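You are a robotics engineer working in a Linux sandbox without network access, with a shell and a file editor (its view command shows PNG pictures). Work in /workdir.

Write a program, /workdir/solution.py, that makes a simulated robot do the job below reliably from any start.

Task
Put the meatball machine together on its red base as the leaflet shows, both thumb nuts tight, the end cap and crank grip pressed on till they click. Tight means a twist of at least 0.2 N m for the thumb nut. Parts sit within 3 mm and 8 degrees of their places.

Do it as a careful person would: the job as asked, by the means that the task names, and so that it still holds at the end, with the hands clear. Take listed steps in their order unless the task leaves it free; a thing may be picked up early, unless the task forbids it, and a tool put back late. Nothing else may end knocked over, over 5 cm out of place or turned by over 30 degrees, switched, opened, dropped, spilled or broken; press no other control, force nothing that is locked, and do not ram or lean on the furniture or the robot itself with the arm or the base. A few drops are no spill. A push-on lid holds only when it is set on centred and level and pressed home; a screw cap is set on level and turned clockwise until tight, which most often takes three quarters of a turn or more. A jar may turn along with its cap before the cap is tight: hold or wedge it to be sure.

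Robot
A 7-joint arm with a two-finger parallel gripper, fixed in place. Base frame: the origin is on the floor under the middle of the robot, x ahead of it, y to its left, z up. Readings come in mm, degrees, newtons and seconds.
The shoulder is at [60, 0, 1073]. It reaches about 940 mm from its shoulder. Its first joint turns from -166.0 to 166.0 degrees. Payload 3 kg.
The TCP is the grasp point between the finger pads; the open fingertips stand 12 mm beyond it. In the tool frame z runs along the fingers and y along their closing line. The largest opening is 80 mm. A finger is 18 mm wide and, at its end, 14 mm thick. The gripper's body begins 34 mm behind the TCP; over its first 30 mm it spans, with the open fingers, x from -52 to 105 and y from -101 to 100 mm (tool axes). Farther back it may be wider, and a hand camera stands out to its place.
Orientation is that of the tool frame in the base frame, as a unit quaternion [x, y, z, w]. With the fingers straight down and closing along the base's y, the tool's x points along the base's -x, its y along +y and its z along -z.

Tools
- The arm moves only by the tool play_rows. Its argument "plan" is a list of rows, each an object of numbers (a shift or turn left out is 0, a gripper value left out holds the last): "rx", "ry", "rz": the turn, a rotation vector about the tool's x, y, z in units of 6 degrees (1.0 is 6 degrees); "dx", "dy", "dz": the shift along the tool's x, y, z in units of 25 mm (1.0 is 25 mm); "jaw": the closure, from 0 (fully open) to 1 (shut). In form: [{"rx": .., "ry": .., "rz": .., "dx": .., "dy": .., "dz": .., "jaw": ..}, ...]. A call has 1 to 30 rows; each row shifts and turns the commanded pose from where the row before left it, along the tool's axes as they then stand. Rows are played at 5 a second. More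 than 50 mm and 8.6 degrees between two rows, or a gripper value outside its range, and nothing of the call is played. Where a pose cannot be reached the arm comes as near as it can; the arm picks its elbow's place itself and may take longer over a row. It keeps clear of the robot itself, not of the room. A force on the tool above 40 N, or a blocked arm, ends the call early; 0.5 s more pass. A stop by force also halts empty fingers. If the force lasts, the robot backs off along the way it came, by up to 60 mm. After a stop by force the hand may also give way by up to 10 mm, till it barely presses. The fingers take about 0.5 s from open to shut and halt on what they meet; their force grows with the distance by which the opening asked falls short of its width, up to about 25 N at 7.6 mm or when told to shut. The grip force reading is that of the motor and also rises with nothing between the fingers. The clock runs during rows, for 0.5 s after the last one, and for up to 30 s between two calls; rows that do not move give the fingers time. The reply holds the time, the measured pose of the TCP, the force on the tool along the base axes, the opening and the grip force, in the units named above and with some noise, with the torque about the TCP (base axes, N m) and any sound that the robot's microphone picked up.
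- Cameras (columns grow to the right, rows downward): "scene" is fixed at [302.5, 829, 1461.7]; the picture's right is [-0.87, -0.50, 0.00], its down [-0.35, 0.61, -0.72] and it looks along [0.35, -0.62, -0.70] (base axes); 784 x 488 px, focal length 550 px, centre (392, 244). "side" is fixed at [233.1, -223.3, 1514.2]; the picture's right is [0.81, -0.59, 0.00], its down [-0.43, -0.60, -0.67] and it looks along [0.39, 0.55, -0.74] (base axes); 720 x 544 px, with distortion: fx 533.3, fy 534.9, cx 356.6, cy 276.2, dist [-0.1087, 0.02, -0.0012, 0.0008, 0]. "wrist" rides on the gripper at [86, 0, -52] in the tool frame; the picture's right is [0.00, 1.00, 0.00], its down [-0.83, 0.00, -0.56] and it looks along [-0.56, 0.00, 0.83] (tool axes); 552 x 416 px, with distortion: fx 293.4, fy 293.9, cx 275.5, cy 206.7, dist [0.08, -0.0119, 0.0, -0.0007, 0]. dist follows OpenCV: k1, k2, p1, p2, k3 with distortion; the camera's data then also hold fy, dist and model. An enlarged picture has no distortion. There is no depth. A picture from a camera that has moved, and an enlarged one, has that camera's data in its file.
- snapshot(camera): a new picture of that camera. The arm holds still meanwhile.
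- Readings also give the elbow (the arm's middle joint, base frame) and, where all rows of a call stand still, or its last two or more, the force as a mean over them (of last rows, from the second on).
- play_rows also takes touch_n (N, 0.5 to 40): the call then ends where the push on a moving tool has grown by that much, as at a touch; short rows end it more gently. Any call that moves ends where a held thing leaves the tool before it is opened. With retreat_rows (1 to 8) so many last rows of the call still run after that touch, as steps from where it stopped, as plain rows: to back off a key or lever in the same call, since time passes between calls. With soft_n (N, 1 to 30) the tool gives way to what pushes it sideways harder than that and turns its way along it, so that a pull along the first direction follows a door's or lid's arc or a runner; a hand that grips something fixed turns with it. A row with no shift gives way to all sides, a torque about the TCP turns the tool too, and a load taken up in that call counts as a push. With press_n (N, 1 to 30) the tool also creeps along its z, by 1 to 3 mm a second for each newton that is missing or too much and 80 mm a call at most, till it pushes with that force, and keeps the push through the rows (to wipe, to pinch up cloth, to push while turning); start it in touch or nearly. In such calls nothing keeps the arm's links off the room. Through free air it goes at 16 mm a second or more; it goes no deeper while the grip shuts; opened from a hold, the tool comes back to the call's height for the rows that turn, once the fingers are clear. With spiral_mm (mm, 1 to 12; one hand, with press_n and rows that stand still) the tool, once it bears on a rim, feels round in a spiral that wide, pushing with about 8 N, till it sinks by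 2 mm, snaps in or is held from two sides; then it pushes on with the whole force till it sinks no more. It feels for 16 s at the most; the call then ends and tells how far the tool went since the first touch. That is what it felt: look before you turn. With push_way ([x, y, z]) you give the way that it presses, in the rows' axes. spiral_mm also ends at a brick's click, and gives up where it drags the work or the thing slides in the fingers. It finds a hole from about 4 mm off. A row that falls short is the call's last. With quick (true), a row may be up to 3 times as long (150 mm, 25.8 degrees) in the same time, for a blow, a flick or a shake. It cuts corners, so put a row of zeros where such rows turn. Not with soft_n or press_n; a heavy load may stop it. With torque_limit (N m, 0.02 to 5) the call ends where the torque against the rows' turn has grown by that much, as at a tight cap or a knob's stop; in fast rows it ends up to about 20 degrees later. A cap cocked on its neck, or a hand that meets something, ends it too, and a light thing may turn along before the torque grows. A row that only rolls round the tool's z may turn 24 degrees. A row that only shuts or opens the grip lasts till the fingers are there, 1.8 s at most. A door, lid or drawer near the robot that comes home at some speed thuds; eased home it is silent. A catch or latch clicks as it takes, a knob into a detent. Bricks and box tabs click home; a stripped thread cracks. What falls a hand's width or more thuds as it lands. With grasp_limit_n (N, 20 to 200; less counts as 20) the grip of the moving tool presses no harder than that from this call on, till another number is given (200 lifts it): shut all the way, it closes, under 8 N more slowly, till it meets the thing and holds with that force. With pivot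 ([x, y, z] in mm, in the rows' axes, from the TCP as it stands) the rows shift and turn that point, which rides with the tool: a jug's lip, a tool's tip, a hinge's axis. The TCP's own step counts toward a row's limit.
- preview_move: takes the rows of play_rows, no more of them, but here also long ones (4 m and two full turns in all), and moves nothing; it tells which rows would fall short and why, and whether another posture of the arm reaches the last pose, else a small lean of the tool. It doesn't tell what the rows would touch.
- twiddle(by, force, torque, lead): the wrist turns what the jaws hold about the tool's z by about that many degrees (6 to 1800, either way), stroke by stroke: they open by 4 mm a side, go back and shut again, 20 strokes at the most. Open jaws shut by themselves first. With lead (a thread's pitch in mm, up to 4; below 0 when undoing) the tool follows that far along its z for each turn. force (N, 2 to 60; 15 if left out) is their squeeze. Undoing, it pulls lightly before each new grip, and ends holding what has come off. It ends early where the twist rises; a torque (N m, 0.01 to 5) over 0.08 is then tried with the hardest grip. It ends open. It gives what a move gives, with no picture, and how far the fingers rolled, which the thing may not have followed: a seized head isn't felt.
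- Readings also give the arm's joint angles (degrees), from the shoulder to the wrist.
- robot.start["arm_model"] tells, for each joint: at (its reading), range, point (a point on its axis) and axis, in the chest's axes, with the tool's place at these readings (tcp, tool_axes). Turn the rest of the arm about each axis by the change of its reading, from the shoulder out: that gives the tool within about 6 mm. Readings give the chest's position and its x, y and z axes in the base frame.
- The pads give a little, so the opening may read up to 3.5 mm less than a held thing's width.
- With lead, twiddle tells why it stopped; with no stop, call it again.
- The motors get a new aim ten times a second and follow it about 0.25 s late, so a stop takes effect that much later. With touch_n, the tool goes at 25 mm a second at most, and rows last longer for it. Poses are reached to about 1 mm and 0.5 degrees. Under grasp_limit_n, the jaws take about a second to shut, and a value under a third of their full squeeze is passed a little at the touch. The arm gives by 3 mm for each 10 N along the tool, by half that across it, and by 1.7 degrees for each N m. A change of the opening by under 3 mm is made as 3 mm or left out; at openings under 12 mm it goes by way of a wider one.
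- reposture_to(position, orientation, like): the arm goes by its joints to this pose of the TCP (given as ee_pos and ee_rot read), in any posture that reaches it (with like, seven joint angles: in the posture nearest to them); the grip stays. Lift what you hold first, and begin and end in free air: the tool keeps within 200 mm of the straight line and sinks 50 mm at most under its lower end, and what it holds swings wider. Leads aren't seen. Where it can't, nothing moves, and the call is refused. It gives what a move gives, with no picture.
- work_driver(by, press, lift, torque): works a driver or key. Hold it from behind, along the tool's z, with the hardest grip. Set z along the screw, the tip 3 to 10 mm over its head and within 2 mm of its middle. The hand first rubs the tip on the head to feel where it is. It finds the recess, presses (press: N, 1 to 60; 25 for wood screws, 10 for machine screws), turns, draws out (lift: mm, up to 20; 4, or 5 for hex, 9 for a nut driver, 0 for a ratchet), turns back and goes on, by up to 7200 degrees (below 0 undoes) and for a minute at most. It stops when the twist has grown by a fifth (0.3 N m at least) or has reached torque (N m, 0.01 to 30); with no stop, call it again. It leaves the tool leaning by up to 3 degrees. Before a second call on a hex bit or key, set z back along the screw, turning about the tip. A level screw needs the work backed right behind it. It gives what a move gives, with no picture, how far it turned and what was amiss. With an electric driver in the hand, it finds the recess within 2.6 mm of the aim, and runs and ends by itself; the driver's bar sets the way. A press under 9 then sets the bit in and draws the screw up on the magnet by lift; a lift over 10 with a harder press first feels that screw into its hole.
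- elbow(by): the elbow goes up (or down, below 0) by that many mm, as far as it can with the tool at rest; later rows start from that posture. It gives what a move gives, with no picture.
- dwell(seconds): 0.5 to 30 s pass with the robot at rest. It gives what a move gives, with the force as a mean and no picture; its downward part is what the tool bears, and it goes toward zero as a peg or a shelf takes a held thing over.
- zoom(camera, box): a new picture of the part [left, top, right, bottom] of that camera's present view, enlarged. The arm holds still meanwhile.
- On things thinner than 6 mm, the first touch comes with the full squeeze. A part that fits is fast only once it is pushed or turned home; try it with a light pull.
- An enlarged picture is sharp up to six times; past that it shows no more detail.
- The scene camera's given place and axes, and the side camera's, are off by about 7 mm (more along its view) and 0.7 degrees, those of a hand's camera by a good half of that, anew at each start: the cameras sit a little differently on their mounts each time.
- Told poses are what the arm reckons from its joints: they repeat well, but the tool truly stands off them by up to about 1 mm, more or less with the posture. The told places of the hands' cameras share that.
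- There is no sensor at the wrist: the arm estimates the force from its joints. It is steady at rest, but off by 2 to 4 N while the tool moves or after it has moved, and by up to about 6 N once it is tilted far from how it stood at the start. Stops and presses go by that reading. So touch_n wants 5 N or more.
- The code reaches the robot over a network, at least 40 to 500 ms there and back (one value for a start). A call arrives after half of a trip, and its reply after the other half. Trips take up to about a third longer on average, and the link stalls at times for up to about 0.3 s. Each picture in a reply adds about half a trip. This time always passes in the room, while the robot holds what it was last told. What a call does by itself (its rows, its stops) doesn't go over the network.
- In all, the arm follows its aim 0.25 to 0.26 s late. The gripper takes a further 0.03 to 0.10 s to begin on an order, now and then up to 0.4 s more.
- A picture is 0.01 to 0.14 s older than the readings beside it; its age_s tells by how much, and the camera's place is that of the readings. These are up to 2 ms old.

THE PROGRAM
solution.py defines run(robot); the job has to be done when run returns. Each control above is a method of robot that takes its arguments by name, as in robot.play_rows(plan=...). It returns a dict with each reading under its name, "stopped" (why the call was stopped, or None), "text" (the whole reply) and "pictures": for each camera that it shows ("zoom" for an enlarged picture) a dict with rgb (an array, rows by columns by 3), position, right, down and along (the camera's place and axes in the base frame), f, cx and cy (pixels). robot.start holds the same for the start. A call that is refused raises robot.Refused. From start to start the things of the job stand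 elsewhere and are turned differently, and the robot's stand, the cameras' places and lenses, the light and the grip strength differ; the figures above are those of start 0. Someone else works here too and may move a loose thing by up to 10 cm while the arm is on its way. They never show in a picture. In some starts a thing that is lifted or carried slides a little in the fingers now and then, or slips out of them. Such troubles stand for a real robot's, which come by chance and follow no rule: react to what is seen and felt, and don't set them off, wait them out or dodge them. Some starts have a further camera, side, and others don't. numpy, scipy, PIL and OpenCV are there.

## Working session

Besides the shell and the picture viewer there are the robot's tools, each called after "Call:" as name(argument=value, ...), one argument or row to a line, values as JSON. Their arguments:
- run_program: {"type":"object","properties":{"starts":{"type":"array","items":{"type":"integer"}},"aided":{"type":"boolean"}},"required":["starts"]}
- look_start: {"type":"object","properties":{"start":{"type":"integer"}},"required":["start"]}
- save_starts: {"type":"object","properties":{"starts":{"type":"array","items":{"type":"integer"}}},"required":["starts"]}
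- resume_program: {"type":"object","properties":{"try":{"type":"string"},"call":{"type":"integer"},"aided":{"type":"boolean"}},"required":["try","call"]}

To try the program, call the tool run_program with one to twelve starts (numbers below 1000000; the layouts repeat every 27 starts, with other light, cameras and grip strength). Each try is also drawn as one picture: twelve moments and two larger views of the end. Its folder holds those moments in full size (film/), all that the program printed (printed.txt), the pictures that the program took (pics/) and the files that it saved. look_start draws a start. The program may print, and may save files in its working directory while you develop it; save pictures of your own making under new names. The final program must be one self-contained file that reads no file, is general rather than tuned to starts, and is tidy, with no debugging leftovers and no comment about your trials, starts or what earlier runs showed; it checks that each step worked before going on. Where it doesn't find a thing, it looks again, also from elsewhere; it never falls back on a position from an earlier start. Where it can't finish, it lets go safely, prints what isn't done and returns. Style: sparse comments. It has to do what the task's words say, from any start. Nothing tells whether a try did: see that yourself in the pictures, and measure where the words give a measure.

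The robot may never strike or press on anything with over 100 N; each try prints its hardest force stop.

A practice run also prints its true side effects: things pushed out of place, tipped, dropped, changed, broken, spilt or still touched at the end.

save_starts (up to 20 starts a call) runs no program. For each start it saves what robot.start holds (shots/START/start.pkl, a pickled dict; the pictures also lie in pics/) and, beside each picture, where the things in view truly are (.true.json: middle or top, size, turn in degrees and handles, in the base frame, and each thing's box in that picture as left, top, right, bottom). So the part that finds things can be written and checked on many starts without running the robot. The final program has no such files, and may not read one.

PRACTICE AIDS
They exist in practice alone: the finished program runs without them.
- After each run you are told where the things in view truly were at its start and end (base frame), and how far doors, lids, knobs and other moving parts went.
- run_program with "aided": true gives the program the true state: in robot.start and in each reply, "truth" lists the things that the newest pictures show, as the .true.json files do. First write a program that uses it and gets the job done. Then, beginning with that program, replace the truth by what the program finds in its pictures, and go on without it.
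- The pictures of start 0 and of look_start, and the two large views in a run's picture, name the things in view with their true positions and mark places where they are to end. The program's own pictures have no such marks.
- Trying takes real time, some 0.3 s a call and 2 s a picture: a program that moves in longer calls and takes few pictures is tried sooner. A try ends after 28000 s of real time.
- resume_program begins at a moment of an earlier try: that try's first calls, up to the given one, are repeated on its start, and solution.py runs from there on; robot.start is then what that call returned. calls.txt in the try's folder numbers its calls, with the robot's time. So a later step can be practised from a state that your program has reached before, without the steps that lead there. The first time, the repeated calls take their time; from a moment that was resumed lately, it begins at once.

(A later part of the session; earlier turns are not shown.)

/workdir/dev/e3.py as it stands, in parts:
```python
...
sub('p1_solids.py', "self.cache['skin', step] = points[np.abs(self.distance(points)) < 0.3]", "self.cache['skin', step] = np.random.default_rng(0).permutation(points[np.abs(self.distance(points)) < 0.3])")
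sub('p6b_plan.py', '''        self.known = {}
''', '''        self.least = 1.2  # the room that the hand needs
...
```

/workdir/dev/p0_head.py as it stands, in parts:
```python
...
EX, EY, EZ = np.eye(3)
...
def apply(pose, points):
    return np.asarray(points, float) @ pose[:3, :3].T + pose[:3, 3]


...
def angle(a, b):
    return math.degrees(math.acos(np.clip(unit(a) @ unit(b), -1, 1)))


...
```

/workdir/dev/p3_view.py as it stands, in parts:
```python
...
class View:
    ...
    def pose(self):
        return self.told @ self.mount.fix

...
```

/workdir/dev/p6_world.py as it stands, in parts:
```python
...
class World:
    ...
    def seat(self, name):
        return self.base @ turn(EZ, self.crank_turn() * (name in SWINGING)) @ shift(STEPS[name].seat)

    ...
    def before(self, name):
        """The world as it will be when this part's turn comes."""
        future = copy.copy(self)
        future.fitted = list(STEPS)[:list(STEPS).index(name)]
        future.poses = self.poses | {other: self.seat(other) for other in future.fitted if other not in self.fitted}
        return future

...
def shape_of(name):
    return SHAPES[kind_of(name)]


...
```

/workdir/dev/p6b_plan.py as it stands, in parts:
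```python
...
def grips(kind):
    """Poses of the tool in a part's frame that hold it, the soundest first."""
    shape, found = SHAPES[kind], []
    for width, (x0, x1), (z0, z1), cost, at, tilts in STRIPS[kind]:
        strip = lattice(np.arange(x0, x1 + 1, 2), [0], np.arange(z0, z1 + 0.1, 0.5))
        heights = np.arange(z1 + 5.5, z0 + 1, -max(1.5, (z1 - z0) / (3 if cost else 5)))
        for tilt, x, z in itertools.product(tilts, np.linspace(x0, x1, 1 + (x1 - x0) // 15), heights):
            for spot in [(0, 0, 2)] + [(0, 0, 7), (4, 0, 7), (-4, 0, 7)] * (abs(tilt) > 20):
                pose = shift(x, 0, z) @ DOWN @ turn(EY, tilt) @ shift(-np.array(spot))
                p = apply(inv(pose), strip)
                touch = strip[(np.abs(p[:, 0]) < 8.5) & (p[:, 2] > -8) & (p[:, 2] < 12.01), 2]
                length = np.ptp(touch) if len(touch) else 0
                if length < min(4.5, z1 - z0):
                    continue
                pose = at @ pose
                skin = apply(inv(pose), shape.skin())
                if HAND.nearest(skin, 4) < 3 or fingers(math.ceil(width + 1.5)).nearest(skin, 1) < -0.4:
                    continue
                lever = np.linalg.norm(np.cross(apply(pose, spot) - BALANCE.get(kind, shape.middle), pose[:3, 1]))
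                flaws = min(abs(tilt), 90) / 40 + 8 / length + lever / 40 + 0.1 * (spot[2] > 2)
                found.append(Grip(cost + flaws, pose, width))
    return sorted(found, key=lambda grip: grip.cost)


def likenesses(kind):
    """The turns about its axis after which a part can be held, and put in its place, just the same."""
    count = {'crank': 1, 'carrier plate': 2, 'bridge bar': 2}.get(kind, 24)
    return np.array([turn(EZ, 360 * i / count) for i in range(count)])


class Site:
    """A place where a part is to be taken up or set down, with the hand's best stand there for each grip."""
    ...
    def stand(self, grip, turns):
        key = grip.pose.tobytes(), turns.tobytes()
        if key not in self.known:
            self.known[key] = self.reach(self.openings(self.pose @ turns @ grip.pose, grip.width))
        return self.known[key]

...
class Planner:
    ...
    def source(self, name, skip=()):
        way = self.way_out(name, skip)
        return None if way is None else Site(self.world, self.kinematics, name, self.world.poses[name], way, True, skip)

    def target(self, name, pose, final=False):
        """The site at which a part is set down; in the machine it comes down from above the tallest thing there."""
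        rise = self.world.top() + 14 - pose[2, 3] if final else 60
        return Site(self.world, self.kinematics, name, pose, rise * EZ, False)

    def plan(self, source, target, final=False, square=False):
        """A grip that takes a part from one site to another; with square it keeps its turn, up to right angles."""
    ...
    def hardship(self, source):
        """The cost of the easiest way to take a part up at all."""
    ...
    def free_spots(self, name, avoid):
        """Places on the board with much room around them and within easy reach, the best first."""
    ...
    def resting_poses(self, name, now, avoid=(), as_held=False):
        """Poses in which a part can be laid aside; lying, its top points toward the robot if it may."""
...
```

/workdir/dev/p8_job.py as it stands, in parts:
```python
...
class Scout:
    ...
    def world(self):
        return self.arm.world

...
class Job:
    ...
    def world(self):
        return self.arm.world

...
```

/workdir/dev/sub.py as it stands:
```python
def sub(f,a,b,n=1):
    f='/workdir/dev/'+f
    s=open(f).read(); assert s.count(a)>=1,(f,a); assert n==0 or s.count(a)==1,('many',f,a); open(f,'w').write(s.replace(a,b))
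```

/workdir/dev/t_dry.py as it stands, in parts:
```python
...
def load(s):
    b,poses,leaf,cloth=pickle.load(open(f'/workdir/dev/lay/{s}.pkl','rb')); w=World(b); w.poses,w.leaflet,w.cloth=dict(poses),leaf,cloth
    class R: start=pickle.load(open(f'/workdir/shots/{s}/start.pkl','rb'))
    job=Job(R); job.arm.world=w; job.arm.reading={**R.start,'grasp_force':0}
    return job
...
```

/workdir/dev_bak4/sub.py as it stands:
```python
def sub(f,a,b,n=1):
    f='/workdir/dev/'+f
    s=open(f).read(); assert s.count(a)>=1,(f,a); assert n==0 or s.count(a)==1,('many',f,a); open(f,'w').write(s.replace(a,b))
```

```bash
cd /workdir/dev; cat p6_world.py; cat t_dry.py; cat t_b26.py; cat p0_head.py
```

```text
# ---------------------------------------------------------------- what is where, and what would collide

HAND = Shape([Block((-23, -103, -112), (23, 103, -34)), Block((-32, -60, -112), (32, 60, -62)),
              Block((-53, -18, -86), (-29, 18, -47)), Block((75, -15, -87), (107, 15, -50)),
              Block((20, -6, -100), (80, 6, -65)), Block((-25, -92, -155), (25, 106, -112)), rod(46, -265, -112)])
# Balls that cover the forearm: how far back from the wrist, how far aside, and the radius.
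FOREARM = np.array([(0, -8, 54), (0, 35, 54), (0, 78, 56), (60, 82, 46), (120, 72, 44), (175, 30, 58), (230, 0, 62),
                    (300, 0, 65), (390, 0, 80)])


@functools.cache
def fingers(opening, travel=0):
    """The fingers at an opening, with the room that they pass through in closing by travel."""
    def pair(x, near, far, z0, z1):
        near, far = (opening - travel) / 2 + near, opening / 2 + far
        return Block((-x, near, z0), (x, far, z1)), Block((-x, -far, z0), (x, -near, z1))
    return Shape([*pair(9, 0, 14.6, -9, 12), *pair(10, 7, 21, -17, -9), *pair(10.5, 11, 27, -34, -17)])


def corners(shape):
    if 'corners' not in shape.cache:
        shape.cache['corners'] = np.concatenate([lattice(*zip(s.lo, s.hi)) for s in shape.solids])
    return shape.cache['corners']


class World:
    def __init__(self, base):
        self.base = self.board = base
        self.poses = {}
        self.fitted = []
        self.leaflet = self.cloth = np.zeros((0, 3))
        self.firm = 1  # the share of the heap of cloth that the hand keeps out of
        self.doubts = []  # places that want another look
        self.mishaps = []  # poses of the tool in which a grip has failed
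        self.leeway = 2  # degrees by which the crank may stand off
        self.rim = np.concatenate([p for p, _ in BOARD.solids[0].creases(3) if p[:, 2].min() == 0])

    def crank_turn(self):
        return heading(inv(self.base) @ self.poses['crank']) if 'crank' in self.fitted else 0

    def seat(self, name):
        return self.base @ turn(EZ, self.crank_turn() * (name in SWINGING)) @ shift(STEPS[name].seat)

    def due(self):
        """The part whose turn it is; once the cap holds the crank level, that includes a crank that has swung round."""
        if 'end cap' in self.fitted and abs(self.crank_turn()) > self.leeway:
            return 'crank'
        return next((name for name in STEPS if name not in self.fitted), None)

    def is_set_on(self, name):
        """Whether a part is in its seat, or so on top of it that it can be screwed or pressed home."""
        off, middle = inv(self.seat(name)) @ self.poses[name], shape_of(name).middle
        x, y, z = apply(off, middle) - middle
        turned = abs(wrap(heading(off), 360 / len(likenesses(kind_of(name)))))
        proud = STEPS[name].proud
        aside, tilt = (7, 10) if proud else (3.5, 7.6)
        return math.hypot(x, y) < aside and -aside - 1 < z < proud + 2.2 and max(angle(off[:3, 2], EZ), turned) < tilt

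    def drift(self):
        return apply(inv(self.board), self.base[:3, 3])

    def move_machine(self, move):
        self.base = move @ self.base
        self.poses = {name: move @ pose if name in self.fitted else pose for name, pose in self.poses.items()}

    def lose(self, name, point):
        self.poses.pop(name, None)
        self.doubts.append(point)

    def missing(self):
        return [name for name in STEPS if name not in self.poses]

    def before(self, name):
        """The world as it will be when this part's turn comes."""
        future = copy.copy(self)
        future.fitted = list(STEPS)[:list(STEPS).index(name)]
        future.poses = self.poses | {other: self.seat(other) for other in future.fitted if other not in self.fitted}
        return future

    def loose(self):
        return [name for name in self.poses if name not in self.fitted]

    def placed(self, names):
        return [(shape_of(name), self.poses[name]) for name in names]

    def skin(self, name):
        return apply(self.poses[name], shape_of(name).skin())

    def on_base(self, name):
        return np.any(np.all(np.abs(apply(inv(self.base), self.skin(name))[:, :2]) < BASE.hi[:2] - 4, 1))

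    def top(self):
        return max(apply(pose, shape.hi)[2] for shape, pose in [(BASE, self.base)] + self.placed(self.fitted))

    def things(self, skip=()):
        fixed = [(BASE, self.base), (HOLDERS, self.board)]
        return fixed + self.placed(name for name in self.poses if name not in skip)

    def cloud(self, skip=()):
        foot = (*self.cloth[:, :2].sum(0) / max(1, len(self.cloth)), self.board[2, 3] + BOARD.lo[2])
        return np.concatenate([apply(pose, shape.skin()) for shape, pose in self.things(skip)]
                              + [apply(self.board, self.rim), self.leaflet, foot + self.firm * (self.cloth - foot)])

    def under_cloth(self, points):
        near = within(self.cloth, points.min(0) - 8, points.max(0) + (8, 8, 300))
        apart = near[:, None] - points[::10]
        return np.any((np.linalg.norm(apart[..., :2], axis=2) < 8) & (apart[..., 2] > 0))

    def height(self, points):
        """How far points are above the board or, beside it, the table."""
        p = apply(inv(self.board), points)
        return p[..., 2] + 10 * np.any((p[..., :2] < BOARD.lo[:2]) | (p[..., :2] > BOARD.hi[:2]), -1)

    def has_room_for(self, shape, pose):
        """Whether a part can be there: neither sunk into anything nor afloat."""
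        skin = apply(pose, shape.skin())
        rooms = [other.nearest(apply(inv(where), skin), 10) for other, where in self.things()]
        inside = sum(np.mean(other.distance(apply(inv(where), skin)) < 0) for other, where in self.things())
        return inside < 0.2 and -6 < min(*rooms, self.height(skin).min()) < 4

    def hand_room(self, cloud, tool, opening, cap):
        local = apply(inv(tool), cloud)
        for shape in (fingers(round(opening)), HAND):
            cap = min(shape.nearest(local, cap), self.height(apply(tool, corners(shape))).min())
        return cap

    def part_room(self, cloud, shape, pose, cap):
        return min(shape.nearest(apply(inv(pose), cloud), cap), self.height(apply(pose, shape.skin())).min())

    def arm_room(self, cloud, kinematics, q):
        points, axes = kinematics.joints(kinematics.links(q))
        back = axes[4] * np.sign(axes[4] @ (points[3] - points[5]))
        balls, radii = points[5] + FOREARM[:, :2] @ (back, axes[5]), FOREARM[:, 2]
        near = within(cloud, balls.min(0) - 110, balls.max(0) + 110)
        apart = np.linalg.norm(near[:, None] - balls, axis=2).min(0, initial=110)
        return np.min(np.minimum(apart, self.height(balls)) - radii)


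def kind_of(name):
    return name.rstrip('12 ')


def shape_of(name):
    return SHAPES[kind_of(name)]


def leaflet_points(base, views):
    """Points on the card that leans behind the board, found by its red drawings; if it isn't, on where it may stand."""
    spots = np.c_[np.r_[RED_DRAWINGS, RED_DRAWINGS + (-40, 35)], np.zeros(2 * len(RED_DRAWINGS))]
    reds = [cv2.GaussianBlur((tints(v.rgb)[0] > 0.3).astype(np.float32), (0, 0), v.focal[0] / 70) for v in views]
    lean, pose = turn(EX, 60), base @ shift(0, 220, -6)
    for scale in (1, 0.1):
        places = scale * lattice(range(-300, 301, 6), range(-100, 121, 5), [0])
        found = []
        for yaw in scale * np.arange(-30, 31, 2):
            points = apply(pose, places[:, None] + apply(turn(EZ, yaw) @ lean, spots))
            seen = np.mean([cv2.remap(red, v.project(points)[0].astype(np.float32), None, cv2.INTER_LINEAR)
                            for red, v in zip(reds, views)], 0)
            score = seen @ np.repeat((1, -1), len(RED_DRAWINGS)) / len(RED_DRAWINGS)
            found.append((score.max(), pose @ shift(places[score.argmax()]) @ turn(EZ, yaw)))
        score, pose = max(found, key=lambda f: f[0])
    pose, half = (pose, 214) if score > 0.08 else (base @ shift(0, 170, -6), 380)
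    return apply(pose @ lean, lattice(np.linspace(-half, half, 100), np.r_[-4:60:4, 60:305:8], [0]))


def cloth_points(base, views, least):
    """Points on any heap of red cloth beside the board, as at least so many pictures outline it."""
    grid = np.moveaxis(np.mgrid[-760:760:8, -260:400:8, -6:220:8], 0, -1)
    votes, against = np.zeros((2, *grid.shape[:3]))
    for view in views:
        red = (tints(view.rgb)[0] > 0.45).astype(np.uint8)
        red = ndimage.binary_fill_holes(cv2.morphologyEx(red, cv2.MORPH_CLOSE, np.ones((25, 25), np.uint8)))
        uv, depth = view.project(apply(base, grid))
        seen = view.inside(uv) & (depth > 50)
        value = np.maximum(2 * view.masked(), red)[tuple(np.where(seen, uv[..., k], 0).astype(int) for k in (1, 0))]
        votes += seen & (value == 1)
        against += seen & (value == 0)
    beside = np.any(np.abs(grid[..., :2] - BOARD.middle[:2]) > (BOARD.hi - BOARD.middle)[:2] - 20, -1)
    heaps = ndimage.label(ndimage.binary_opening((votes >= least) & (against == 0) & beside, np.ones((3, 3, 1))))[0]
    solid = heaps == 1 + np.bincount(heaps[..., 0].ravel(), minlength=2)[1:].argmax()
    return apply(base, grid[solid & ~ndimage.binary_erosion(solid, border_value=1)])


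"""dry run: python3 t_dry.py LAYOUT[:SEED] ..."""
from lib import *
import traceback
OUT=[]
def say(*a): OUT.append(' '.join(map(str,a)))
def short(n): return n.replace('thumb ','').replace(' ','')[-6:]
def put(self,q,width=None):
    T=self.kinematics.forward(q); self.reading={**self.reading,'joint angles':q,'ee_pos':T[:3,3],'ee_rot':Rotation.from_matrix(T[:3,:3]).as_quat()}; self.aim=self.pose
Arm.repose=lambda self,q,splits=3: put(self,q)
def line(self,*goals,**k):
    for g in goals:
        a=self.aim; n=1+int(gap(a,g)[0]/40)
        for i in range(n):
            q=self.kinematics.solve(blend(a,g,(i+1)/n),self.q,margin=0.5)
            if q is None: say('<unreach %.0f>'%gap(self.aim,g)[0]); return
            put(self,q)
Arm.line=line
def jaws(self,o): self.reading={**self.reading,'width':o}
Arm.jaws=jaws; Arm.picture=lambda *a:None; Arm.call=lambda *a,**k:None; Arm.settle=lambda *a:None; Arm.play=lambda *a,**k:None
def search(self,names): self.world.doubts=[]
Scout.search=search; Scout.resting=lambda *a:True; Scout.confirm_machine=lambda *a:None; Scout.inspect=lambda *a:0
Job.check_hold=lambda *a:None
def drop(w,name,at,rng,spread,tumble):
    kind=kind_of(name); old=w.poses.pop(name,None)
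    for _ in range(300):
        if tumble:
            tilt=rng.choice(STANCES.get(kind,(0,))+((180,) if kind in ('bearing bush','thumb nut','end cap','hopper','nozzle') and rng.random()<.3 else ()))
            R=turn(EZ,rng.uniform(0,360))@turn(EY,tilt)
        else: R=frame(old[:3,:3])
        T=R@shift(-shape_of(name).middle); a=rng.uniform(0,7); p=at+rng.uniform(*spread)*np.array([np.cos(a),np.sin(a),0]); T=shift(p[0],p[1],900)@T
        sk=apply(T,shape_of(name).skin()); T=shift(0,0,-w.height(sk).min())@T; sk=apply(T,shape_of(name).skin()); l=apply(inv(w.board),sk)
        if l[:,1].min()>-235 and l[:,1].max()<165 and shape_of(name).nearest(apply(inv(T),w.cloud()),3)>(0 if tumble else 2.9) and not w.under_cloth(sk):
            w.poses[name]=T
            if not w.on_base(name): say('{%s to %s t%.0f}'%(short(name),l.mean(0)[:2].round(),angle(T[:3,2],EZ))); return
            del w.poses[name]
    w.poses[name]=old
_take=Job.take
def take(self,p):
    w=self.world; g=p.grip.pose
    if RNG and RNG.random()<0.12:
        self.arm.jaws(p.pick.opening); self.arm.travel(p.pick.posture,-p.pick.tool[:3,2])
        slip=RNG.random()<.6
        drop(w,p.name,apply(w.poses[p.name],shape_of(p.name).middle),RNG,(0,50) if slip else (50,100),slip); return False
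    say(f'{"" if p.final else "ASIDE-"}{short(p.name)} {p.cost:.1f}'+('*%.0f'%np.linalg.norm(p.lift) if np.linalg.norm(p.lift[:2])>1 else '')+(f'w{p.grip.width}' if p.grip.cost>4 else ''))
    self.w=p.grip.width-1.5
    Arm.jaws=lambda a,o: jaws(a,o or self.w)
    return _take(self,p)
Job.take=take
def put_in(self,goal):
    name=self.arm.held[0]; goal,opening=self.bring(goal,True); self.arm.creep(shift(STEPS[name].proud*EZ)@goal@inv(self.arm.held[1])); self.let_go(opening)
    self.world.poses[name]=goal
    if not STEPS[name].proud: self.world.fitted.append(name)
Job.put_in=put_in
Job.square_up=lambda self: self.come_over('feed spindle',116,10,24)
def tighten(self,n): self.come_over(n,15.5,25,34)
Job.tighten=tighten; Job.press_home=lambda self,n: self.come_over(n,shape_of(n).hi[2]+15,0,0)
_drag=Job.shove_machine
def drag(self,d):
    Arm.jaws=lambda a,o: jaws(a,o or 5); _drag(self,d); T=inv(self.world.board)@self.world.base; say('DRAG',T[:2,3].round(),round(heading(T)))
Job.shove_machine=drag
def load(s):
    b,poses,leaf,cloth=pickle.load(open(f'/workdir/dev/lay/{s}.pkl','rb')); w=World(b); w.poses,w.leaflet,w.cloth=dict(poses),leaf,cloth
    class R: start=pickle.load(open(f'/workdir/shots/{s}/start.pkl','rb'))
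    job=Job(R); job.arm.world=w; job.arm.reading={**R.start,'grasp_force':0}
    return job
if __name__=='__main__':
  _print=print
  print=lambda *a:say('[',*a,']')
  for arg in sys.argv[1:]:
    s,_,seed=arg.partition(':'); RNG=np.random.default_rng([int(s),int(seed)]) if seed else None
    job=load(s); OUT.clear(); t=time.time(); ok='ok'
    try: job.assemble()
    except Trouble as e:
        ok='FAIL'; say('STOP',e); w=job.world; pickle.dump((w.base,w.poses,w.fitted,job.arm.held,job.arm.q),open(f'/tmp/fail_{s}_{seed}.pkl','wb'))
    _print(arg,ok,'%.0fs'%(time.time()-t),' '.join(k for k,_ in itertools.groupby(OUT)),flush=True)
from t_dry import *
for lay in (26,1,23):
    job=load(lay); w=job.world; K=job.arm.kinematics
    if lay==23: w.poses['feed spindle']=Planner(w,K).next_move('feed spindle').goal
    for ax,x in ((0,28),(0,-28),(0,44),(1,-19),(0,60)):
        sh=Planner(w,K).shove(ax,x); print(lay,ax,x,sh and (sh.by_post,(inv(w.base)@sh.stand.tool)[:3,3].round(),(inv(w.base)@sh.stand.tool)[:3,2].round(2),round(sh.stand.cost,1),sh.stand.posture.round()))
    w.move_machine(shift(44*w.base[:3,0])); sh=Planner(w.before('hopper'),K).shove(0,0); print('back',sh and sh.by_post)
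"""Puts the meatball machine together. Lengths are in mm, angles in degrees, poses are 4x4 matrices."""
import collections
import contextlib
import copy
import functools
import itertools
import math

import cv2
import numpy as np
from numpy.linalg import inv
from scipy import ndimage
from scipy.spatial.transform import Rotation

EX, EY, EZ = np.eye(3)


def unit(v):
    v = np.asarray(v, float)
    return v / np.maximum(np.linalg.norm(v, axis=-1, keepdims=True), 1e-12)


def lattice(*ranges):
    return np.array(list(itertools.product(*ranges)), float)


def frame(rot=None, at=(0, 0, 0)):
    pose = np.eye(4)
    if rot is not None:
        pose[:3, :3] = rot
    pose[:3, 3] = at
    return pose


def shift(x, y=None, z=None):
    return frame(at=x if y is None else (x, y, z))


def spin(vector):
    return frame(cv2.Rodrigues(np.asarray(vector, float))[0])


def turn(axis, degrees):
    return spin(unit(axis) * math.radians(degrees))


def apply(pose, points):
    return np.asarray(points, float) @ pose[:3, :3].T + pose[:3, 3]


def rotvec(pose):
    return Rotation.from_matrix(pose[:3, :3]).as_rotvec()


def angle(a, b):
    return math.degrees(math.acos(np.clip(unit(a) @ unit(b), -1, 1)))


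def swing(a, b):
    """The shortest turn that takes direction a to direction b."""
    axis = np.cross(a, b)
    if np.linalg.norm(axis) < 1e-9:
        axis = np.cross(a, EX if abs(a[0]) < 0.9 else EY)
    return turn(axis, angle(a, b))


def about(point, pose):
    return shift(point) @ pose @ shift(-np.asarray(point, float))


def blend(a, b, share):
    pose = a @ spin(rotvec(inv(a) @ b) * share)
    pose[:3, 3] = a[:3, 3] + (b[:3, 3] - a[:3, 3]) * share
    return pose


def gap(a, b):
    return np.linalg.norm(a[:3, 3] - b[:3, 3]), math.degrees(np.linalg.norm(rotvec(inv(a) @ b)))


def alike(a, b, distance, degrees):
    return np.all(np.less(gap(a, b), (distance, degrees)))


def heading(pose):
    return math.degrees(math.atan2(pose[1, 0], pose[0, 0]))


def wrap(degrees, period=360):
    return (degrees + period / 2) % period - period / 2
```

```bash
cd /workdir/dev; cat p2_parts.py; cat /tmp/d1.txt
```

```text
# ---------------------------------------------------------------- the kit
# The base's frame: origin under its middle, x toward the right post, y away from the label.

POST, PIN = 66, 65
BOARD_HEIGHT = 750
DOWN = frame(np.diag([-1.0, 1, -1]))


def rod(radius, bottom, top, at=(0, 0)):
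    return Lathe([(0, bottom), (radius, bottom), (radius, top), (0, top)], at)


def tube(inner, outer, bottom, top, at=(0, 0)):
    return Lathe([(inner, bottom), (outer, bottom), (outer, top), (inner, top)], at)


def plate(half_width, middle, end):
    def hole(radius, x):
        r = radius + 1
        return Lathe([(0, -1), (r, -1), (r, 0), (radius, 1), (radius, 7), (r, 8), (r, 9), (0, 9)], (x, 0))
    return Shape([Block((-80, -half_width, 0), (80, half_width, 8))],
                 [hole(middle, 0), hole(end, POST), hole(end, -POST)])


BASE = Shape([Block((-90, -55, 0), (90, 55, 13.5)),
              Lathe([(27, 13), (31.5, 13), (31.5, 16.5), (28.5, 16.5), (27, 15)]),
              *(Lathe([(0, 13), (9, 13), (9, 71.6), (6, 71.6), (6, 167), (5, 168), (3, 168), (3, 187.5), (2, 189),
                       (0, 189)], (x, 0)) for x in (POST, -POST))])
BOARD = Shape([Block((-360, -195, -10), (360, 125, 0))])
RED_DRAWINGS = np.array([(-161, 197), (-83, 198), (2, 197), (82, 153), (-79, 107), (82, 108), (162, 112), (31, 85),
                         (82, 69), (162, 48), (82, 23), (-160, 18), (-89, 15), (-18, 12)])
HOLDERS = Shape([tube(20.5, 24.5, 0, 18, (-230, -145)), tube(20.5, 24.5, 0, 30, (-230, -35)),
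                 rod(15, 0, 8, (-310, -145)), rod(5, 0, 10, (160, -60)),
                 Block((166, 15, 0), (174, 55, 8)), Block((216, 15, 0), (224, 55, 8)),
                 *(Block((x - 4, y - w, 0), (x + 4, y + w, 12))
                   for x in (-45, 45) for y, w in ((-107, 27), (-173, 14)))])

SHAPES = {
    'catch cup': Shape([Lathe([(0, 0), (24.8, 0), (28, 34), (26.9, 34), (23.9, 2), (0, 2)])]),
    'carrier plate': plate(27, 20.6, 6.45),
    'nozzle': Shape([Lathe([(9.4, 0), (12.6, 0), (20, 10.5), (20, 16), (28, 16), (28, 32), (25.9, 32), (24.5, 30.5),
                            (24.5, 20.4), (16.9, 20.4), (16.9, 16)])]),
    'die plate': Shape([tube(18.5, 23.9, 0, 4), Lathe([(3.6, 0), (8, 0), (8, 18), (5, 18), (3.6, 16.6)]),
                        *(Block(lo, hi) for a, b in ((7, 20), (-20, -7))
                          for lo, hi in (((a, -3, 0), (b, 3, 3.9)), ((-3, a, 0), (3, b, 3.9))))]),
    'barrel': Shape([Lathe([(21.4, 0), (23, 0), (23.9, 1.7), (23.9, 50.3), (23, 52), (21.4, 52), (20.6, 51),
                            (20.6, 1)])]),
    'feed spindle': Shape([Lathe([(0, 0), (1.4, 0), (3, 4), (3, 9.2), (6, 9.2), (6, 99), (2.9, 99), (2.9, 119),
                                  (2.1, 120), (0, 120)]),
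                           Block((-3.9, -3.9, 99), (3.9, 3.9, 109)), Flight(19.6, 12.7, 17, 2.25, 3.2)]),
    'hopper': Shape([Lathe([(25.4, 0), (27.5, 0), (27.5, 11), (47, 24), (47, 31), (43.9, 31), (43.9, 24.7),
                            (20.6, 10.4), (20.6, 8.5), (24.6, 8.5), (24.6, 1)])]),
    'bridge bar': plate(14, 9, 3.45),
    'bearing bush': Shape([Lathe([(6.4, 0), (8.7, 0), (8.7, 7), (12, 7), (12, 24), (7, 24), (6.4, 23.2)])]),
    'thumb nut': Shape([Lathe([(3.2, 0), (8, 0), (8, 4), (12.3, 4), (12.3, 14), (3.2, 14)])]),
    'crank': Shape([Block((-10.8, -10.8, 0), (10.8, 10.8, 10)), Block((10, -7.6, 0.1), (73.6, 7.6, 8.3)),
                    Lathe([(0, 8), (3.9, 8), (3.9, 33), (3, 34.2), (0, 34.2)], (PIN, 0))],
                   [Block((-4.7, -4.7, -0.2), (4.7, 4.7, 10.2))]),
    'end cap': Shape([Lathe([(4.3, 0), (9, 0), (9, 13), (6, 16), (0, 16), (0, 11), (3, 11), (3, 1.3)])]),
    'crank grip': Shape([Lathe([(5.4, 0), (10, 0), (10, 26), (11.4, 32), (10.5, 39), (6.1, 42), (0, 42), (0, 25),
                                (4, 25), (4, 1.4)], smooth=(2, 3))]),
}
SQUARE = Shape([rod(2.9, 99, 119), Block((-3.9, -3.9, 99), (3.9, 3.9, 109))])
ROUND = ('catch cup', 'nozzle', 'barrel', 'hopper', 'bearing bush', 'thumb nut', 'end cap', 'crank grip')
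PLATES = ('carrier plate', 'bridge bar')
FLAT = ('crank', *PLATES)
SWINGING = ('crank', 'crank grip')
REVERSIBLE = ('barrel', *PLATES)
# Where the board has a holder for a part.
HOMES = {'carrier plate': (0, -107, 11.5), 'bridge bar': (0, -173, 11.5), 'feed spindle': (-230, -35, 0)}
COLOURS = {'die plate': 'brass', 'bearing bush': 'brass', 'end cap': 'red', 'bridge bar': 'red',
           'thumb nut': 'black', 'crank grip': 'black'}
# Tilts, and rolls about the part's own axis, in which it is looked for: the usual ones, then the others.
RESTS = {
    'hopper': (((0, 8), (0,)), ((16, 24, 32, 150, 160, 170, 180), (0,))),
    'die plate': (((0, 14), (0, 30, 60)), ((28, 42, 90, 140, 155, 170), (0, 30, 60))),
    'nozzle': (((0, 12), (0,)), ((24, 36, 48, 60, 75, 90, 110, 165, 180), (0,))),
    'barrel': (((0, 12), (0,)), ((24, 78, 90, 102), (0,))),
    'catch cup': (((0, 12), (0,)), ((24, 36, 72, 84, 96, 165, 180), (0,))),
    'bearing bush': (((0,), (0,)), ((25, 70, 90, 110, 155, 180), (0,))),
    'thumb nut': (((0,), (0,)), ((25, 60, 90, 155, 180), (0,))),
    'end cap': (((0, 90), (0,)), ((25, 60, 120, 155, 180), (0,))),
    'crank grip': (((0, 86), (0,)), ((20, 68, 104, 180), (0,))),
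    'crank': (((0,), (0,)), ((-20, -10, 0, 10, 20), (0, 90, 180, 270))),
    'feed spindle': (((0, 90, 100), (0, 90, 180, 270)), ((15, 80, 110), (0, 90, 180, 270))),
    'carrier plate': (((0,), (0,)), ((0, 10), (-20, 0, 20, 90))),
    'bridge bar': (((0,), (0,)), ((0, 10), (-20, 0, 20, 90))),
}
# Tilts in which a part can be laid aside, where there is another than upright.
STANCES = {'catch cup': (0, 85), 'nozzle': (0, 67), 'barrel': (0, 90), 'feed spindle': (101,), 'bearing bush': (0, 90),
           'thumb nut': (0, 90), 'end cap': (0, 90), 'crank grip': (0, 87)}

# Where the pads can bear on a part: its width there, and the strip's range in x and z, in a frame whose y crosses it.
Strip = collections.namedtuple('Strip', 'width x z cost at tilts', defaults=(0, np.eye(4), range(-170, 181, 10)))


def endwise(length, radius):
    return Strip(length, (0, 0), (-radius, radius), 4, shift(0, 0, length / 2) @ turn(EX, 90), (0,))


STRIPS = {
    'catch cup': [Strip(55.5, (0, 0), (18, 34)), Strip(4, (0, 0), (20, 34), 3, shift(0, 26.3, 0)), endwise(34, 24)],
    'carrier plate': [Strip(8.5, (0, 0), (0, 8), 0, shift(0, 22.75, 0), range(-40, 41, 10)),
                      Strip(54, (-60, 60), (0, 8), 0, tilts=range(-40, 41, 10))],
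    'nozzle': [Strip(56, (0, 0), (16, 32)), Strip(5.4, (0, 0), (21, 32), 3, shift(0, 25.3, 0))],
    'die plate': [Strip(16, (0, 0), (5, 18)), Strip(47.8, (0, 0), (0, 4))],
    'barrel': [Strip(47.8, (0, 0), (10, 51)), Strip(5.6, (0, 0), (36, 51), 3, shift(0, 21.1, 0)), endwise(52, 23)],
    'feed spindle': [Strip(12, (0, 0), (56, 99)), Strip(6, (0, 0), (111, 119), 3), Strip(39.2, (0, 0), (20, 42), 5),
                     *(Strip(width, (0, 0), (-3, 3), 7, shift(0, 0, 32) @ turn(EX, skew))
                       for width, skew in ((47, 22), (47, -22), (51, 45), (51, -45)))],
    'hopper': [Strip(4, (0, 0), (24.5, 31), 0, shift(0, 45, 0))],
    'bridge bar': [Strip(28, (-60, 60), (0, 8), tilts=range(-40, 41, 10))],
    'bearing bush': [Strip(24, (0, 0), (7, 24)), endwise(24, 8)],
    'thumb nut': [Strip(24.6, (0, 0), (4, 14)), endwise(14, 8)],
    'crank': [*(Strip(width, x, z, 0, turn(EZ, yaw), range(-60, 61, 10))
                for yaw, sign in ((0, 1), (180, -1))
                for width, x, z in ((15, sorted((20 * sign, 50 * sign)), (0, 8)), (21.6, (-7, 8), (0, 10)))),
              *(Strip(7.8, (0, 0), (16, 33), 4, shift(PIN, 0, 0) @ turn(EZ, yaw), range(-100, 101, 20))
                for yaw in range(0, 360, 45))],
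    'end cap': [Strip(18, (0, 0), (0, 13)), endwise(16, 6)],
    'crank grip': [Strip(20, (0, 0), (2, 26)), Strip(22.4, (0, 0), (29, 39)), endwise(42, 6)],
}
BALANCE = {'feed spindle': (0, 0, 48), 'crank': (28, 0, 6)}

# The leaflet's steps: each part's seat on the base, the heights at which it begins to fit onto other parts,
# and how far above its seat it stands before it is screwed or pressed home.
Step = collections.namedtuple('Step', 'seat gates proud', defaults=(0,))
STEPS = {
    'catch cup': Step((0, 0, 15.4), {'base': 17}),
    'carrier plate': Step((0, 0, 71.6), {'base': 189}),
    'nozzle': Step((0, 0, 63.7), {'carrier plate': 79.6}),
    'die plate': Step((0, 0, 84), {'nozzle': 95.6}),
    'barrel': Step((0, 0, 88.3), {'nozzle': 95.6}),
    'feed spindle': Step((0, 0, 93.3), {'barrel': 135}),
    'hopper': Step((0, 0, 131.8), {'barrel': 140}),
    'bridge bar': Step((0, 0, 167.3), {'feed spindle': 206, 'base': 189}),
    'bearing bush': Step((0, 0, 169), {'feed spindle': 213.3, 'bridge bar': 175.3}),
    'thumb nut 1': Step((POST, 0, 175.7), {'base': 189}, 6.2),
    'thumb nut 2': Step((-POST, 0, 175.7), {'base': 189}, 6.2),
    'crank': Step((0, 0, 193.3), {'feed spindle': 213.3}),
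    'end cap': Step((0, 0, 203.5), {'feed spindle': 213.3}, 2),
    'crank grip': Step((PIN, 0, 200.5), {'crank': 227.5}, 3),
}
```

```bash
cd /workdir/dev; cat /tmp/d1.txt; ps -o etime,time,cmd -p 13740; nproc; cat > t_c26.py <<'EOF'
from t_dry import *
job=load(26); w=job.world; K=job.arm.kinematics; P=Planner(w,K)
for n in w.poses:
    T=inv(w.board)@w.poses[n]; print(n, apply(T,shape_of(n).middle).round(), round(angle(T[:3,2],EZ)))
print('shoulder',apply(inv(w.board),K.shoulder).round())
name='end cap'
src=P.source(name); print('hardship',P.hardship(src))
for g in grips('end cap'):
    s=src.stand(g,likenesses('end cap'))
    if s: print('grip',round(g.cost,1),g.width,'tau',round(angle(g.pose[:3,2],-EZ)),g.pose[:3,3].round(1),'stand',round(s.cost,1),(inv(w.board)@s.tool)[:3,2].round(2))
print([apply(inv(w.board),s).round() for s in P.free_spots(name,())])
EOF
export OMP_NUM_THREADS=1 OPENBLAS_NUM_THREADS=1; time python3 t_c26.py
```

```text
    ELAPSED     TIME CMD
2
hopper [-170.   50.   16.] 0
die plate [-222. -218.    3.] 14
nozzle [-301.  -61.   17.] 0
barrel [-150.  -45.   26.] 0
catch cup [-150. -145.   16.] 0
bearing bush [12. 93. 11.] 0
thumb nut 1 [162. 106.   6.] 0
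thumb nut 2 [222.  -6.   6.] 0
end cap [ 287. -229.   -2.] 177
crank grip [110. 100.  10.] 86
crank [263.  81.  16.] 5
feed spindle [-140.  -83.   15.] 102
carrier plate [  -0. -107.   16.] 0
bridge bar [  -0. -173.   15.] 0
shoulder [ 151. -682.  323.]
hardship 4.7567312684700305
grip 3.0 18 tau 170 [-1.2  0.   1.2] stand 1.8 [-0.09 -0.08 -0.99]
grip 3.0 18 tau 170 [2.7 0.  0.5] stand 1.3 [-0.09 -0.08 -0.99]
grip 3.0 18 tau 160 [1.4 0.  0.2] stand 2.1 [-0.21 -0.2  -0.96]
grip 3.0 18 tau 160 [-1.4  0.   0.2] stand 2.1 [-0.21 -0.2  -0.96]
grip 3.0 18 tau 170 [1.2 0.  1.2] stand 1.8 [-0.09 -0.08 -0.99]
grip 3.0 18 tau 170 [-2.7  0.   0.5] stand 1.3 [-0.09 -0.08 -0.99]
grip 3.0 18 tau 180 [0.  0.  1.1] stand 1.2 [ 0.03  0.04 -1.  ]
grip 3.0 18 tau 180 [-4.   0.   1.1] stand 1.0 [ 0.03  0.04 -1.  ]
grip 3.0 18 tau 180 [4.  0.  1.1] stand 1.0 [ 0.03  0.04 -1.  ]
grip 3.0 18 tau 170 [-0.3  0.   0.9] stand 1.5 [-0.09 -0.08 -0.99]
grip 3.0 18 tau 170 [0.3 0.  0.9] stand 1.5 [-0.09 -0.08 -0.99]
grip 3.0 18 tau 180 [0.  0.  0.9] stand 1.0 [ 0.03  0.04 -1.  ]
grip 3.1 18 tau 140 [-1.4  0.  -2.4] stand 0.7 [-0.43 -0.42 -0.8 ]
grip 3.1 18 tau 150 [-3.5  0.  -0.6] stand 1.8 [-0.32 -0.32 -0.89]
grip 3.1 18 tau 150 [-0.   0.  -2.6] stand 0.4 [-0.32 -0.32 -0.89]
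grip 3.1 18 tau 130 [-2.8  0.  -2.1] stand 1.1 [-0.36 -0.64 -0.68]
grip 3.1 18 tau 150 [ 3.5  0.  -0.6] stand 1.8 [-0.32 -0.32 -0.89]
grip 3.1 18 tau 150 [ 0.   0.  -2.6] stand 0.6 [-0.4  -0.21 -0.89]
grip 3.2 18 tau 170 [-1.2  0.  -1.4] stand 0.0 [-0.05 -0.11 -0.99]
grip 3.2 18 tau 170 [-5.2  0.  -0.7] stand 0.2 [-0.05 -0.11 -0.99]
grip 3.2 18 tau 170 [ 2.7  0.  -2.1] stand 0.0 [-0.09 -0.08 -0.99]
grip 3.2 18 tau 160 [-2.4  0.  -1.1] stand 0.6 [-0.21 -0.2  -0.96]
grip 3.2 18 tau 160 [-6.2  0.   0.3] stand 1.7 [-0.21 -0.2  -0.96]
grip 3.2 18 tau 160 [ 1.4  0.  -2.4] stand 0.1 [-0.21 -0.2  -0.96]
grip 3.2 18 tau 160 [ 2.4  0.  -1.1] stand 0.6 [-0.21 -0.2  -0.96]
grip 3.2 18 tau 160 [-1.4  0.  -2.4] stand 0.1 [-0.21 -0.2  -0.96]
grip 3.2 18 tau 160 [6.2 0.  0.3] stand 1.7 [-0.21 -0.2  -0.96]
grip 3.2 18 tau 170 [ 1.2  0.  -1.4] stand 0.0 [-0.05 -0.11 -0.99]
grip 3.2 18 tau 170 [-2.7  0.  -2.1] stand 0.0 [-0.09 -0.08 -0.99]
grip 3.2 18 tau 170 [ 5.2  0.  -0.7] stand 0.2 [-0.05 -0.11 -0.99]
grip 3.2 18 tau 180 [ 0.   0.  -1.5] stand 0.0 [ 0.03  0.04 -1.  ]
grip 3.2 18 tau 180 [-4.   0.  -1.5] stand 0.0 [ 0.03  0.04 -1.  ]
grip 3.2 18 tau 180 [ 4.   0.  -1.5] stand 0.0 [ 0.03  0.04 -1.  ]
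grip 3.2 18 tau 130 [-5.4  0.  -1.6] stand 2.5 [-0.74  0.02 -0.67]
grip 3.4 18 tau 140 [-4.5  0.  -2.5] stand 0.6 [-0.29 -0.53 -0.8 ]
grip 3.4 18 tau 140 [-1.4  0.  -5. ] stand 0.3 [-0.43 -0.42 -0.8 ]
grip 3.4 18 tau 150 [-3.5  0.  -3.2] stand 0.1 [-0.22 -0.4  -0.89]
grip 3.4 18 tau 150 [-7.   0.  -1.2] stand 1.0 [-0.32 -0.32 -0.89]
grip 3.4 18 tau 150 [-0.   0.  -5.2] stand 0.1 [-0.32 -0.32 -0.89]
grip 3.4 18 tau 130 [-2.8  0.  -4.7] stand 0.6 [-0.36 -0.64 -0.68]
grip 3.4 18 tau 150 [ 3.5  0.  -3.2] stand 0.2 [-0.1  -0.45 -0.89]
grip 3.4 18 tau 150 [ 0.   0.  -5.2] stand 0.1 [-0.1  -0.45 -0.89]
grip 3.4 18 tau 150 [ 7.   0.  -1.2] stand 1.0 [-0.32 -0.32 -0.89]
grip 3.5 18 tau 160 [-2.4  0.  -3.7] stand 0.0 [-0.14 -0.26 -0.96]
grip 3.5 18 tau 160 [-6.2  0.  -2.3] stand 0.1 [-0.14 -0.26 -0.96]
grip 3.5 18 tau 160 [ 1.4  0.  -5. ] stand 0.0 [-0.21 -0.2  -0.96]
grip 3.5 18 tau 160 [ 2.4  0.  -3.7] stand 0.0 [-0.14 -0.26 -0.96]
grip 3.5 18 tau 160 [-1.4  0.  -5. ] stand 0.0 [-0.21 -0.2  -0.96]
grip 3.5 18 tau 160 [ 6.2  0.  -2.3] stand 0.1 [-0.14 -0.26 -0.96]
grip 3.5 18 tau 170 [-1.2  0.  -4. ] stand 0.0 [-0.05 -0.11 -0.99]
grip 3.5 18 tau 170 [-5.2  0.  -3.3] stand 0.0 [-0.01 -0.13 -0.99]
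grip 3.5 18 tau 170 [ 2.7  0.  -4.7] stand 0.0 [-0.09 -0.08 -0.99]
grip 3.5 18 tau 170 [ 1.2  0.  -4. ] stand 0.0 [-0.05 -0.11 -0.99]
grip 3.5 18 tau 170 [-2.7  0.  -4.7] stand 0.0 [-0.09 -0.08 -0.99]
grip 3.5 18 tau 170 [ 5.2  0.  -3.3] stand 0.0 [-0.01 -0.13 -0.99]
grip 3.5 18 tau 180 [ 0.   0.  -4.1] stand 0.0 [ 0.03  0.04 -1.  ]
grip 3.5 18 tau 180 [-4.   0.  -4.1] stand 0.0 [ 0.03  0.04 -1.  ]
grip 3.5 18 tau 180 [ 4.   0.  -4.1] stand 0.0 [ 0.03  0.04 -1.  ]
[array([ 250., -130.,    0.]), array([ 170., -150.,   -0.]), array([290., -70.,   0.]), array([310.,  10.,   0.])]
real	0m3.349s
user	0m3.201s
sys	0m0.070s
```

```bash
cd /workdir/dev; cat /tmp/d1.txt; cat > t_c26.py <<'EOF'
from t_dry import *
job=load(26); w=job.world.before('end cap'); K=job.arm.kinematics; P=Planner(w,K)
name='end cap'
src=P.source(name); tgt=P.target(name,w.seat(name),True)
print([apply(inv(w.board),s).round() for s in P.free_spots(name,())])
for i,pose in enumerate(itertools.islice(P.resting_poses(name,src.pose),40)):
    t=time.time()
    T=inv(w.board)@pose
    pl=P.plan(src,P.target(name,pose))
    on=P.plan(Site(w,K,name,pose,50*EZ,True),tgt)
    print(i,T[:3,3].round(),T[:3,2].round(2),'plan',pl and (round(pl.cost,1),round(angle(pl.grip.pose[:3,2],-EZ)),pl.grip.width),'onward',on and (round(on.cost,1),round(angle(on.grip.pose[:3,2],-EZ))),'%.1fs'%(time.time()-t),flush=True)
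EOF
export OMP_NUM_THREADS=1 OPENBLAS_NUM_THREADS=1; time timeout 300 python3 t_c26.py
```

```text
[array([ 250., -130.,    0.]), array([ 170., -150.,   -0.]), array([270., -50.,   0.]), array([-130., -150.,    0.])]
0 [ 251. -122.    9.] [-0.18 -0.98 -0.  ] plan None onward (np.float64(7.0), 70) 6.0s
1 [ 245. -123.    9.] [ 0.57 -0.82 -0.  ] plan None onward (np.float64(7.3), 70) 0.7s
2 [ 257. -125.    9.] [-0.82 -0.57 -0.  ] plan None onward (np.float64(7.3), 70) 0.5s
3 [ 170. -142.    9.] [-0.03 -1.   -0.  ] plan None onward (np.float64(7.1), 70) 1.3s
4 [ 242. -129.    9.] [ 0.98 -0.18  0.  ] plan None onward (np.float64(7.0), 60) 0.5s
5 [ 165. -144.    9.] [ 0.68 -0.73  0.  ] plan None onward (np.float64(7.4), 70) 0.6s
6 [ 258. -131.    9.] [-0.98  0.18 -0.  ] plan None onward (np.float64(7.5), 50) 0.7s
7 [ 176. -145.    9.] [-0.73 -0.68 -0.  ] plan None onward (np.float64(7.4), 70) 0.7s
8 [ 243. -135.    9.] [0.82 0.57 0.  ] plan None onward (np.float64(6.9), 60) 0.5s
9 [271. -42.   9.] [-0.18 -0.98 -0.  ] plan None onward (np.float64(7.0), 70) 0.8s
10 [ 162. -150.    9.] [ 1.   -0.03  0.  ] plan None onward (np.float64(7.1), 60) 0.5s
11 [ 255. -137.    9.] [-0.57  0.82  0.  ] plan None onward (np.float64(7.3), 50) 1.5s
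12 [265. -43.   9.] [ 0.56 -0.83 -0.  ] plan None onward (np.float64(7.1), 70) 0.7s
13 [ 178. -150.    9.] [-1.    0.03 -0.  ] plan None onward (np.float64(8.1), 60) 0.6s
14 [ 249. -138.    9.] [0.18 0.98 0.  ] plan None onward (np.float64(6.9), 60) 0.6s
15 [277. -45.   9.] [-0.83 -0.56 -0.  ] plan None onward (np.float64(7.1), 70) 0.5s
16 [ 164. -155.    9.] [0.73 0.68 0.  ] plan None onward (np.float64(6.9), 60) 0.6s
17 [-134. -143.    9.] [ 0.47 -0.88 -0.  ] plan None onward (np.float64(7.0), 70) 0.9s
18 [262. -49.   9.] [ 0.98 -0.18  0.  ] plan None onward (np.float64(7.0), 60) 0.4s
19 [ 175. -156.    9.] [-0.68  0.73 -0.  ] plan None onward (np.float64(8.2), 70) 0.8s
20 [-138. -148.    9.] [ 0.96 -0.29  0.  ] plan None onward (np.float64(7.2), 70) 0.6s
21 [278. -51.   9.] [-0.98  0.18 -0.  ] plan None onward (np.float64(7.9), 70) 0.6s
22 [ 170. -158.    9.] [0.03 1.   0.  ] plan None onward (np.float64(7.0), 70) 0.5s
23 [-128. -142.    9.] [-0.29 -0.96 -0.  ] plan None onward (np.float64(7.2), 70) 0.5s
24 [263. -55.   9.] [0.83 0.56 0.  ] plan None onward (np.float64(6.9), 60) 0.5s
25 [-137. -154.    9.] [0.88 0.47 0.  ] plan None onward (np.float64(7.1), 70) 0.5s
26 [275. -57.   9.] [-0.56  0.83  0.  ] plan None onward (np.float64(8.0), 60) 3.3s
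27 [-123. -146.    9.] [-0.88 -0.47 -0.  ] plan None onward (np.float64(7.4), 50) 0.7s
28 [269. -58.   9.] [0.18 0.98 0.  ] plan None onward (np.float64(7.0), 70) 0.6s
29 [-132. -158.    9.] [0.29 0.96 0.  ] plan None onward (np.float64(8.2), 70) 0.4s
30 [-122. -152.    9.] [-0.96  0.29 -0.  ] plan None onward (np.float64(7.9), 60) 0.7s
31 [-126. -157.    9.] [-0.47  0.88  0.  ] plan None onward (np.float64(7.6), 70) 0.5s
32 [ 250. -130.    0.] [-0. -0.  1.] plan None onward (np.float64(1.5), 0) 0.5s
33 [ 170. -150.    0.] [-0. -0.  1.] plan None onward (np.float64(1.5), 0) 0.3s
34 [270. -50.   0.] [-0. -0.  1.] plan None onward (np.float64(1.5), 0) 0.2s
35 [-130. -150.    0.] [-0. -0.  1.] plan None onward (np.float64(1.5), 0) 0.3s
real	0m30.884s
user	0m30.312s
sys	0m0.083s
```

```bash
cd /workdir/dev; pkill -f t_dry; python3 - <<'EOF'
from sub import sub
sub('p6b_plan.py', """        heights = np.arange(z1 + 5.5, z0 + 1, -max(1.5, (z1 - z0) / (3 if cost else 5)))
        for tilt, x, z in itertools.product(tilts, np.linspace(x0, x1, 1 + (x1 - x0) // 15), heights):
            for spot in""", """        heights = np.arange(z1 + 5.5, z0 + 1, -max(1.5, (z1 - z0) / (3 if cost else 5)))
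        for tilt, x, z in itertools.product(tilts, np.linspace(x0, x1, 1 + (x1 - x0) // 15), heights):
            z = z0 + z1 - z if abs(tilt) > 110 else z
            for spot in""")
EOF
export OMP_NUM_THREADS=1 OPENBLAS_NUM_THREADS=1; cat lib.py | head -20; time timeout 300 python3 t_c26.py
```

```text
import pickle,glob,sys,time,json,os
for f in sorted(glob.glob('/workdir/dev/p[0-9]*.py')): exec(compile(open(f).read(),f,'exec'))
sys.path.insert(0,'/workdir/dev'); from mont import mont
np.set_printoptions(precision=2,suppress=True,linewidth=170)
def draw(v,items,step=1.5,col=(0,255,0)):
    S=2; im=cv2.resize(v.rgb,None,fx=S,fy=S,interpolation=cv2.INTER_CUBIC)
    for sh,T in items:
        for u in v.outline(sh,T,step)[1]: cv2.circle(im,tuple(np.round((u*S+.5)*4).astype(int).tolist()),4,col,-1,cv2.LINE_AA,2)
    return cv2.resize(im,None,fx=1/S,fy=1/S,interpolation=cv2.INTER_AREA)
def truth(s):
    T={}
    for f in glob.glob(f'/workdir/shots/{s}/pics/*.true.json'):
        for t in json.load(open(f))['things']: T[(t['name'],tuple(t['centre']))]=t
    return list(T.values())
def true_base(s):
    c=[t for t in truth(s) if t['name']=='carrier plate'][0]
    return shift(c['centre'][0],c['centre'][1],750)@turn(EZ,c['yaw'])@shift(0,107,0)
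def mkview(d,mount):
    T=d['told']
    v=View(dict(rgb=d['rgb'],right=T[:3,0],down=T[:3,1],along=T[:3,2],position=T[:3,3],f=d['focal'][0],fy=d['focal'][1],cx=d['centre'][0],cy=d['centre'][1]),mount)
[array([ 250., -130.,    0.]), array([ 170., -150.,   -0.]), array([270., -50.,   0.]), array([-130., -150.,    0.])]
0 [ 251. -122.    9.] [-0.18 -0.98 -0.  ] plan None onward (np.float64(7.0), 70) 6.7s
1 [ 245. -123.    9.] [ 0.57 -0.82 -0.  ] plan None onward (np.float64(7.3), 70) 0.7s
2 [ 257. -125.    9.] [-0.82 -0.57 -0.  ] plan None onward (np.float64(7.3), 70) 0.6s
3 [ 170. -142.    9.] [-0.03 -1.   -0.  ] plan None onward (np.float64(7.1), 70) 1.3s
4 [ 242. -129.    9.] [ 0.98 -0.18  0.  ] plan None onward (np.float64(7.0), 60) 0.4s
5 [ 165. -144.    9.] [ 0.68 -0.73  0.  ] plan None onward (np.float64(7.4), 70) 0.6s
6 [ 258. -131.    9.] [-0.98  0.18 -0.  ] plan None onward (np.float64(7.5), 50) 0.6s
7 [ 176. -145.    9.] [-0.73 -0.68 -0.  ] plan None onward (np.float64(7.4), 70) 0.6s
8 [ 243. -135.    9.] [0.82 0.57 0.  ] plan None onward (np.float64(6.9), 60) 0.5s
9 [271. -42.   9.] [-0.18 -0.98 -0.  ] plan None onward (np.float64(7.0), 70) 0.8s
10 [ 162. -150.    9.] [ 1.   -0.03  0.  ] plan None onward (np.float64(7.1), 60) 0.5s
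11 [ 255. -137.    9.] [-0.57  0.82  0.  ] plan None onward (np.float64(7.3), 50) 1.6s
12 [265. -43.   9.] [ 0.56 -0.83 -0.  ] plan None onward (np.float64(7.1), 70) 0.7s
13 [ 178. -150.    9.] [-1.    0.03 -0.  ] plan None onward (np.float64(8.1), 60) 0.7s
14 [ 249. -138.    9.] [0.18 0.98 0.  ] plan None onward (np.float64(6.9), 60) 0.8s
15 [277. -45.   9.] [-0.83 -0.56 -0.  ] plan None onward (np.float64(7.1), 70) 0.5s
16 [ 164. -155.    9.] [0.73 0.68 0.  ] plan None onward (np.float64(6.9), 60) 0.6s
17 [-134. -143.    9.] [ 0.47 -0.88 -0.  ] plan None onward (np.float64(7.0), 70) 1.0s
18 [262. -49.   9.] [ 0.98 -0.18  0.  ] plan None onward (np.float64(7.0), 60) 0.5s
19 [ 175. -156.    9.] [-0.68  0.73 -0.  ] plan None onward (np.float64(8.2), 70) 0.8s
20 [-138. -148.    9.] [ 0.96 -0.29  0.  ] plan None onward (np.float64(7.2), 70) 0.6s
21 [278. -51.   9.] [-0.98  0.18 -0.  ] plan None onward (np.float64(7.9), 70) 0.6s
22 [ 170. -158.    9.] [0.03 1.   0.  ] plan None onward (np.float64(7.0), 70) 0.6s
23 [-128. -142.    9.] [-0.29 -0.96 -0.  ] plan None onward (np.float64(7.2), 70) 0.5s
24 [263. -55.   9.] [0.83 0.56 0.  ] plan None onward (np.float64(6.9), 60) 0.7s
25 [-137. -154.    9.] [0.88 0.47 0.  ] plan None onward (np.float64(7.1), 70) 0.6s
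26 [275. -57.   9.] [-0.56  0.83  0.  ] plan None onward (np.float64(8.0), 60) 3.2s
27 [-123. -146.    9.] [-0.88 -0.47 -0.  ] plan None onward (np.float64(7.4), 50) 0.6s
28 [269. -58.   9.] [0.18 0.98 0.  ] plan None onward (np.float64(7.0), 70) 0.6s
29 [-132. -158.    9.] [0.29 0.96 0.  ] plan None onward (np.float64(8.2), 70) 0.3s
30 [-122. -152.    9.] [-0.96  0.29 -0.  ] plan None onward (np.float64(7.9), 60) 0.7s
31 [-126. -157.    9.] [-0.47  0.88  0.  ] plan None onward (np.float64(7.6), 70) 0.4s
32 [ 250. -130.    0.] [-0. -0.  1.] plan None onward (np.float64(1.5), 0) 0.4s
33 [ 170. -150.    0.] [-0. -0.  1.] plan None onward (np.float64(1.5), 0) 0.2s
34 [270. -50.   0.] [-0. -0.  1.] plan None onward (np.float64(1.5), 0) 0.2s
35 [-130. -150.    0.] [-0. -0.  1.] plan None onward (np.float64(1.5), 0) 0.3s
real	0m31.630s
user	0m31.333s
sys	0m0.069s
```

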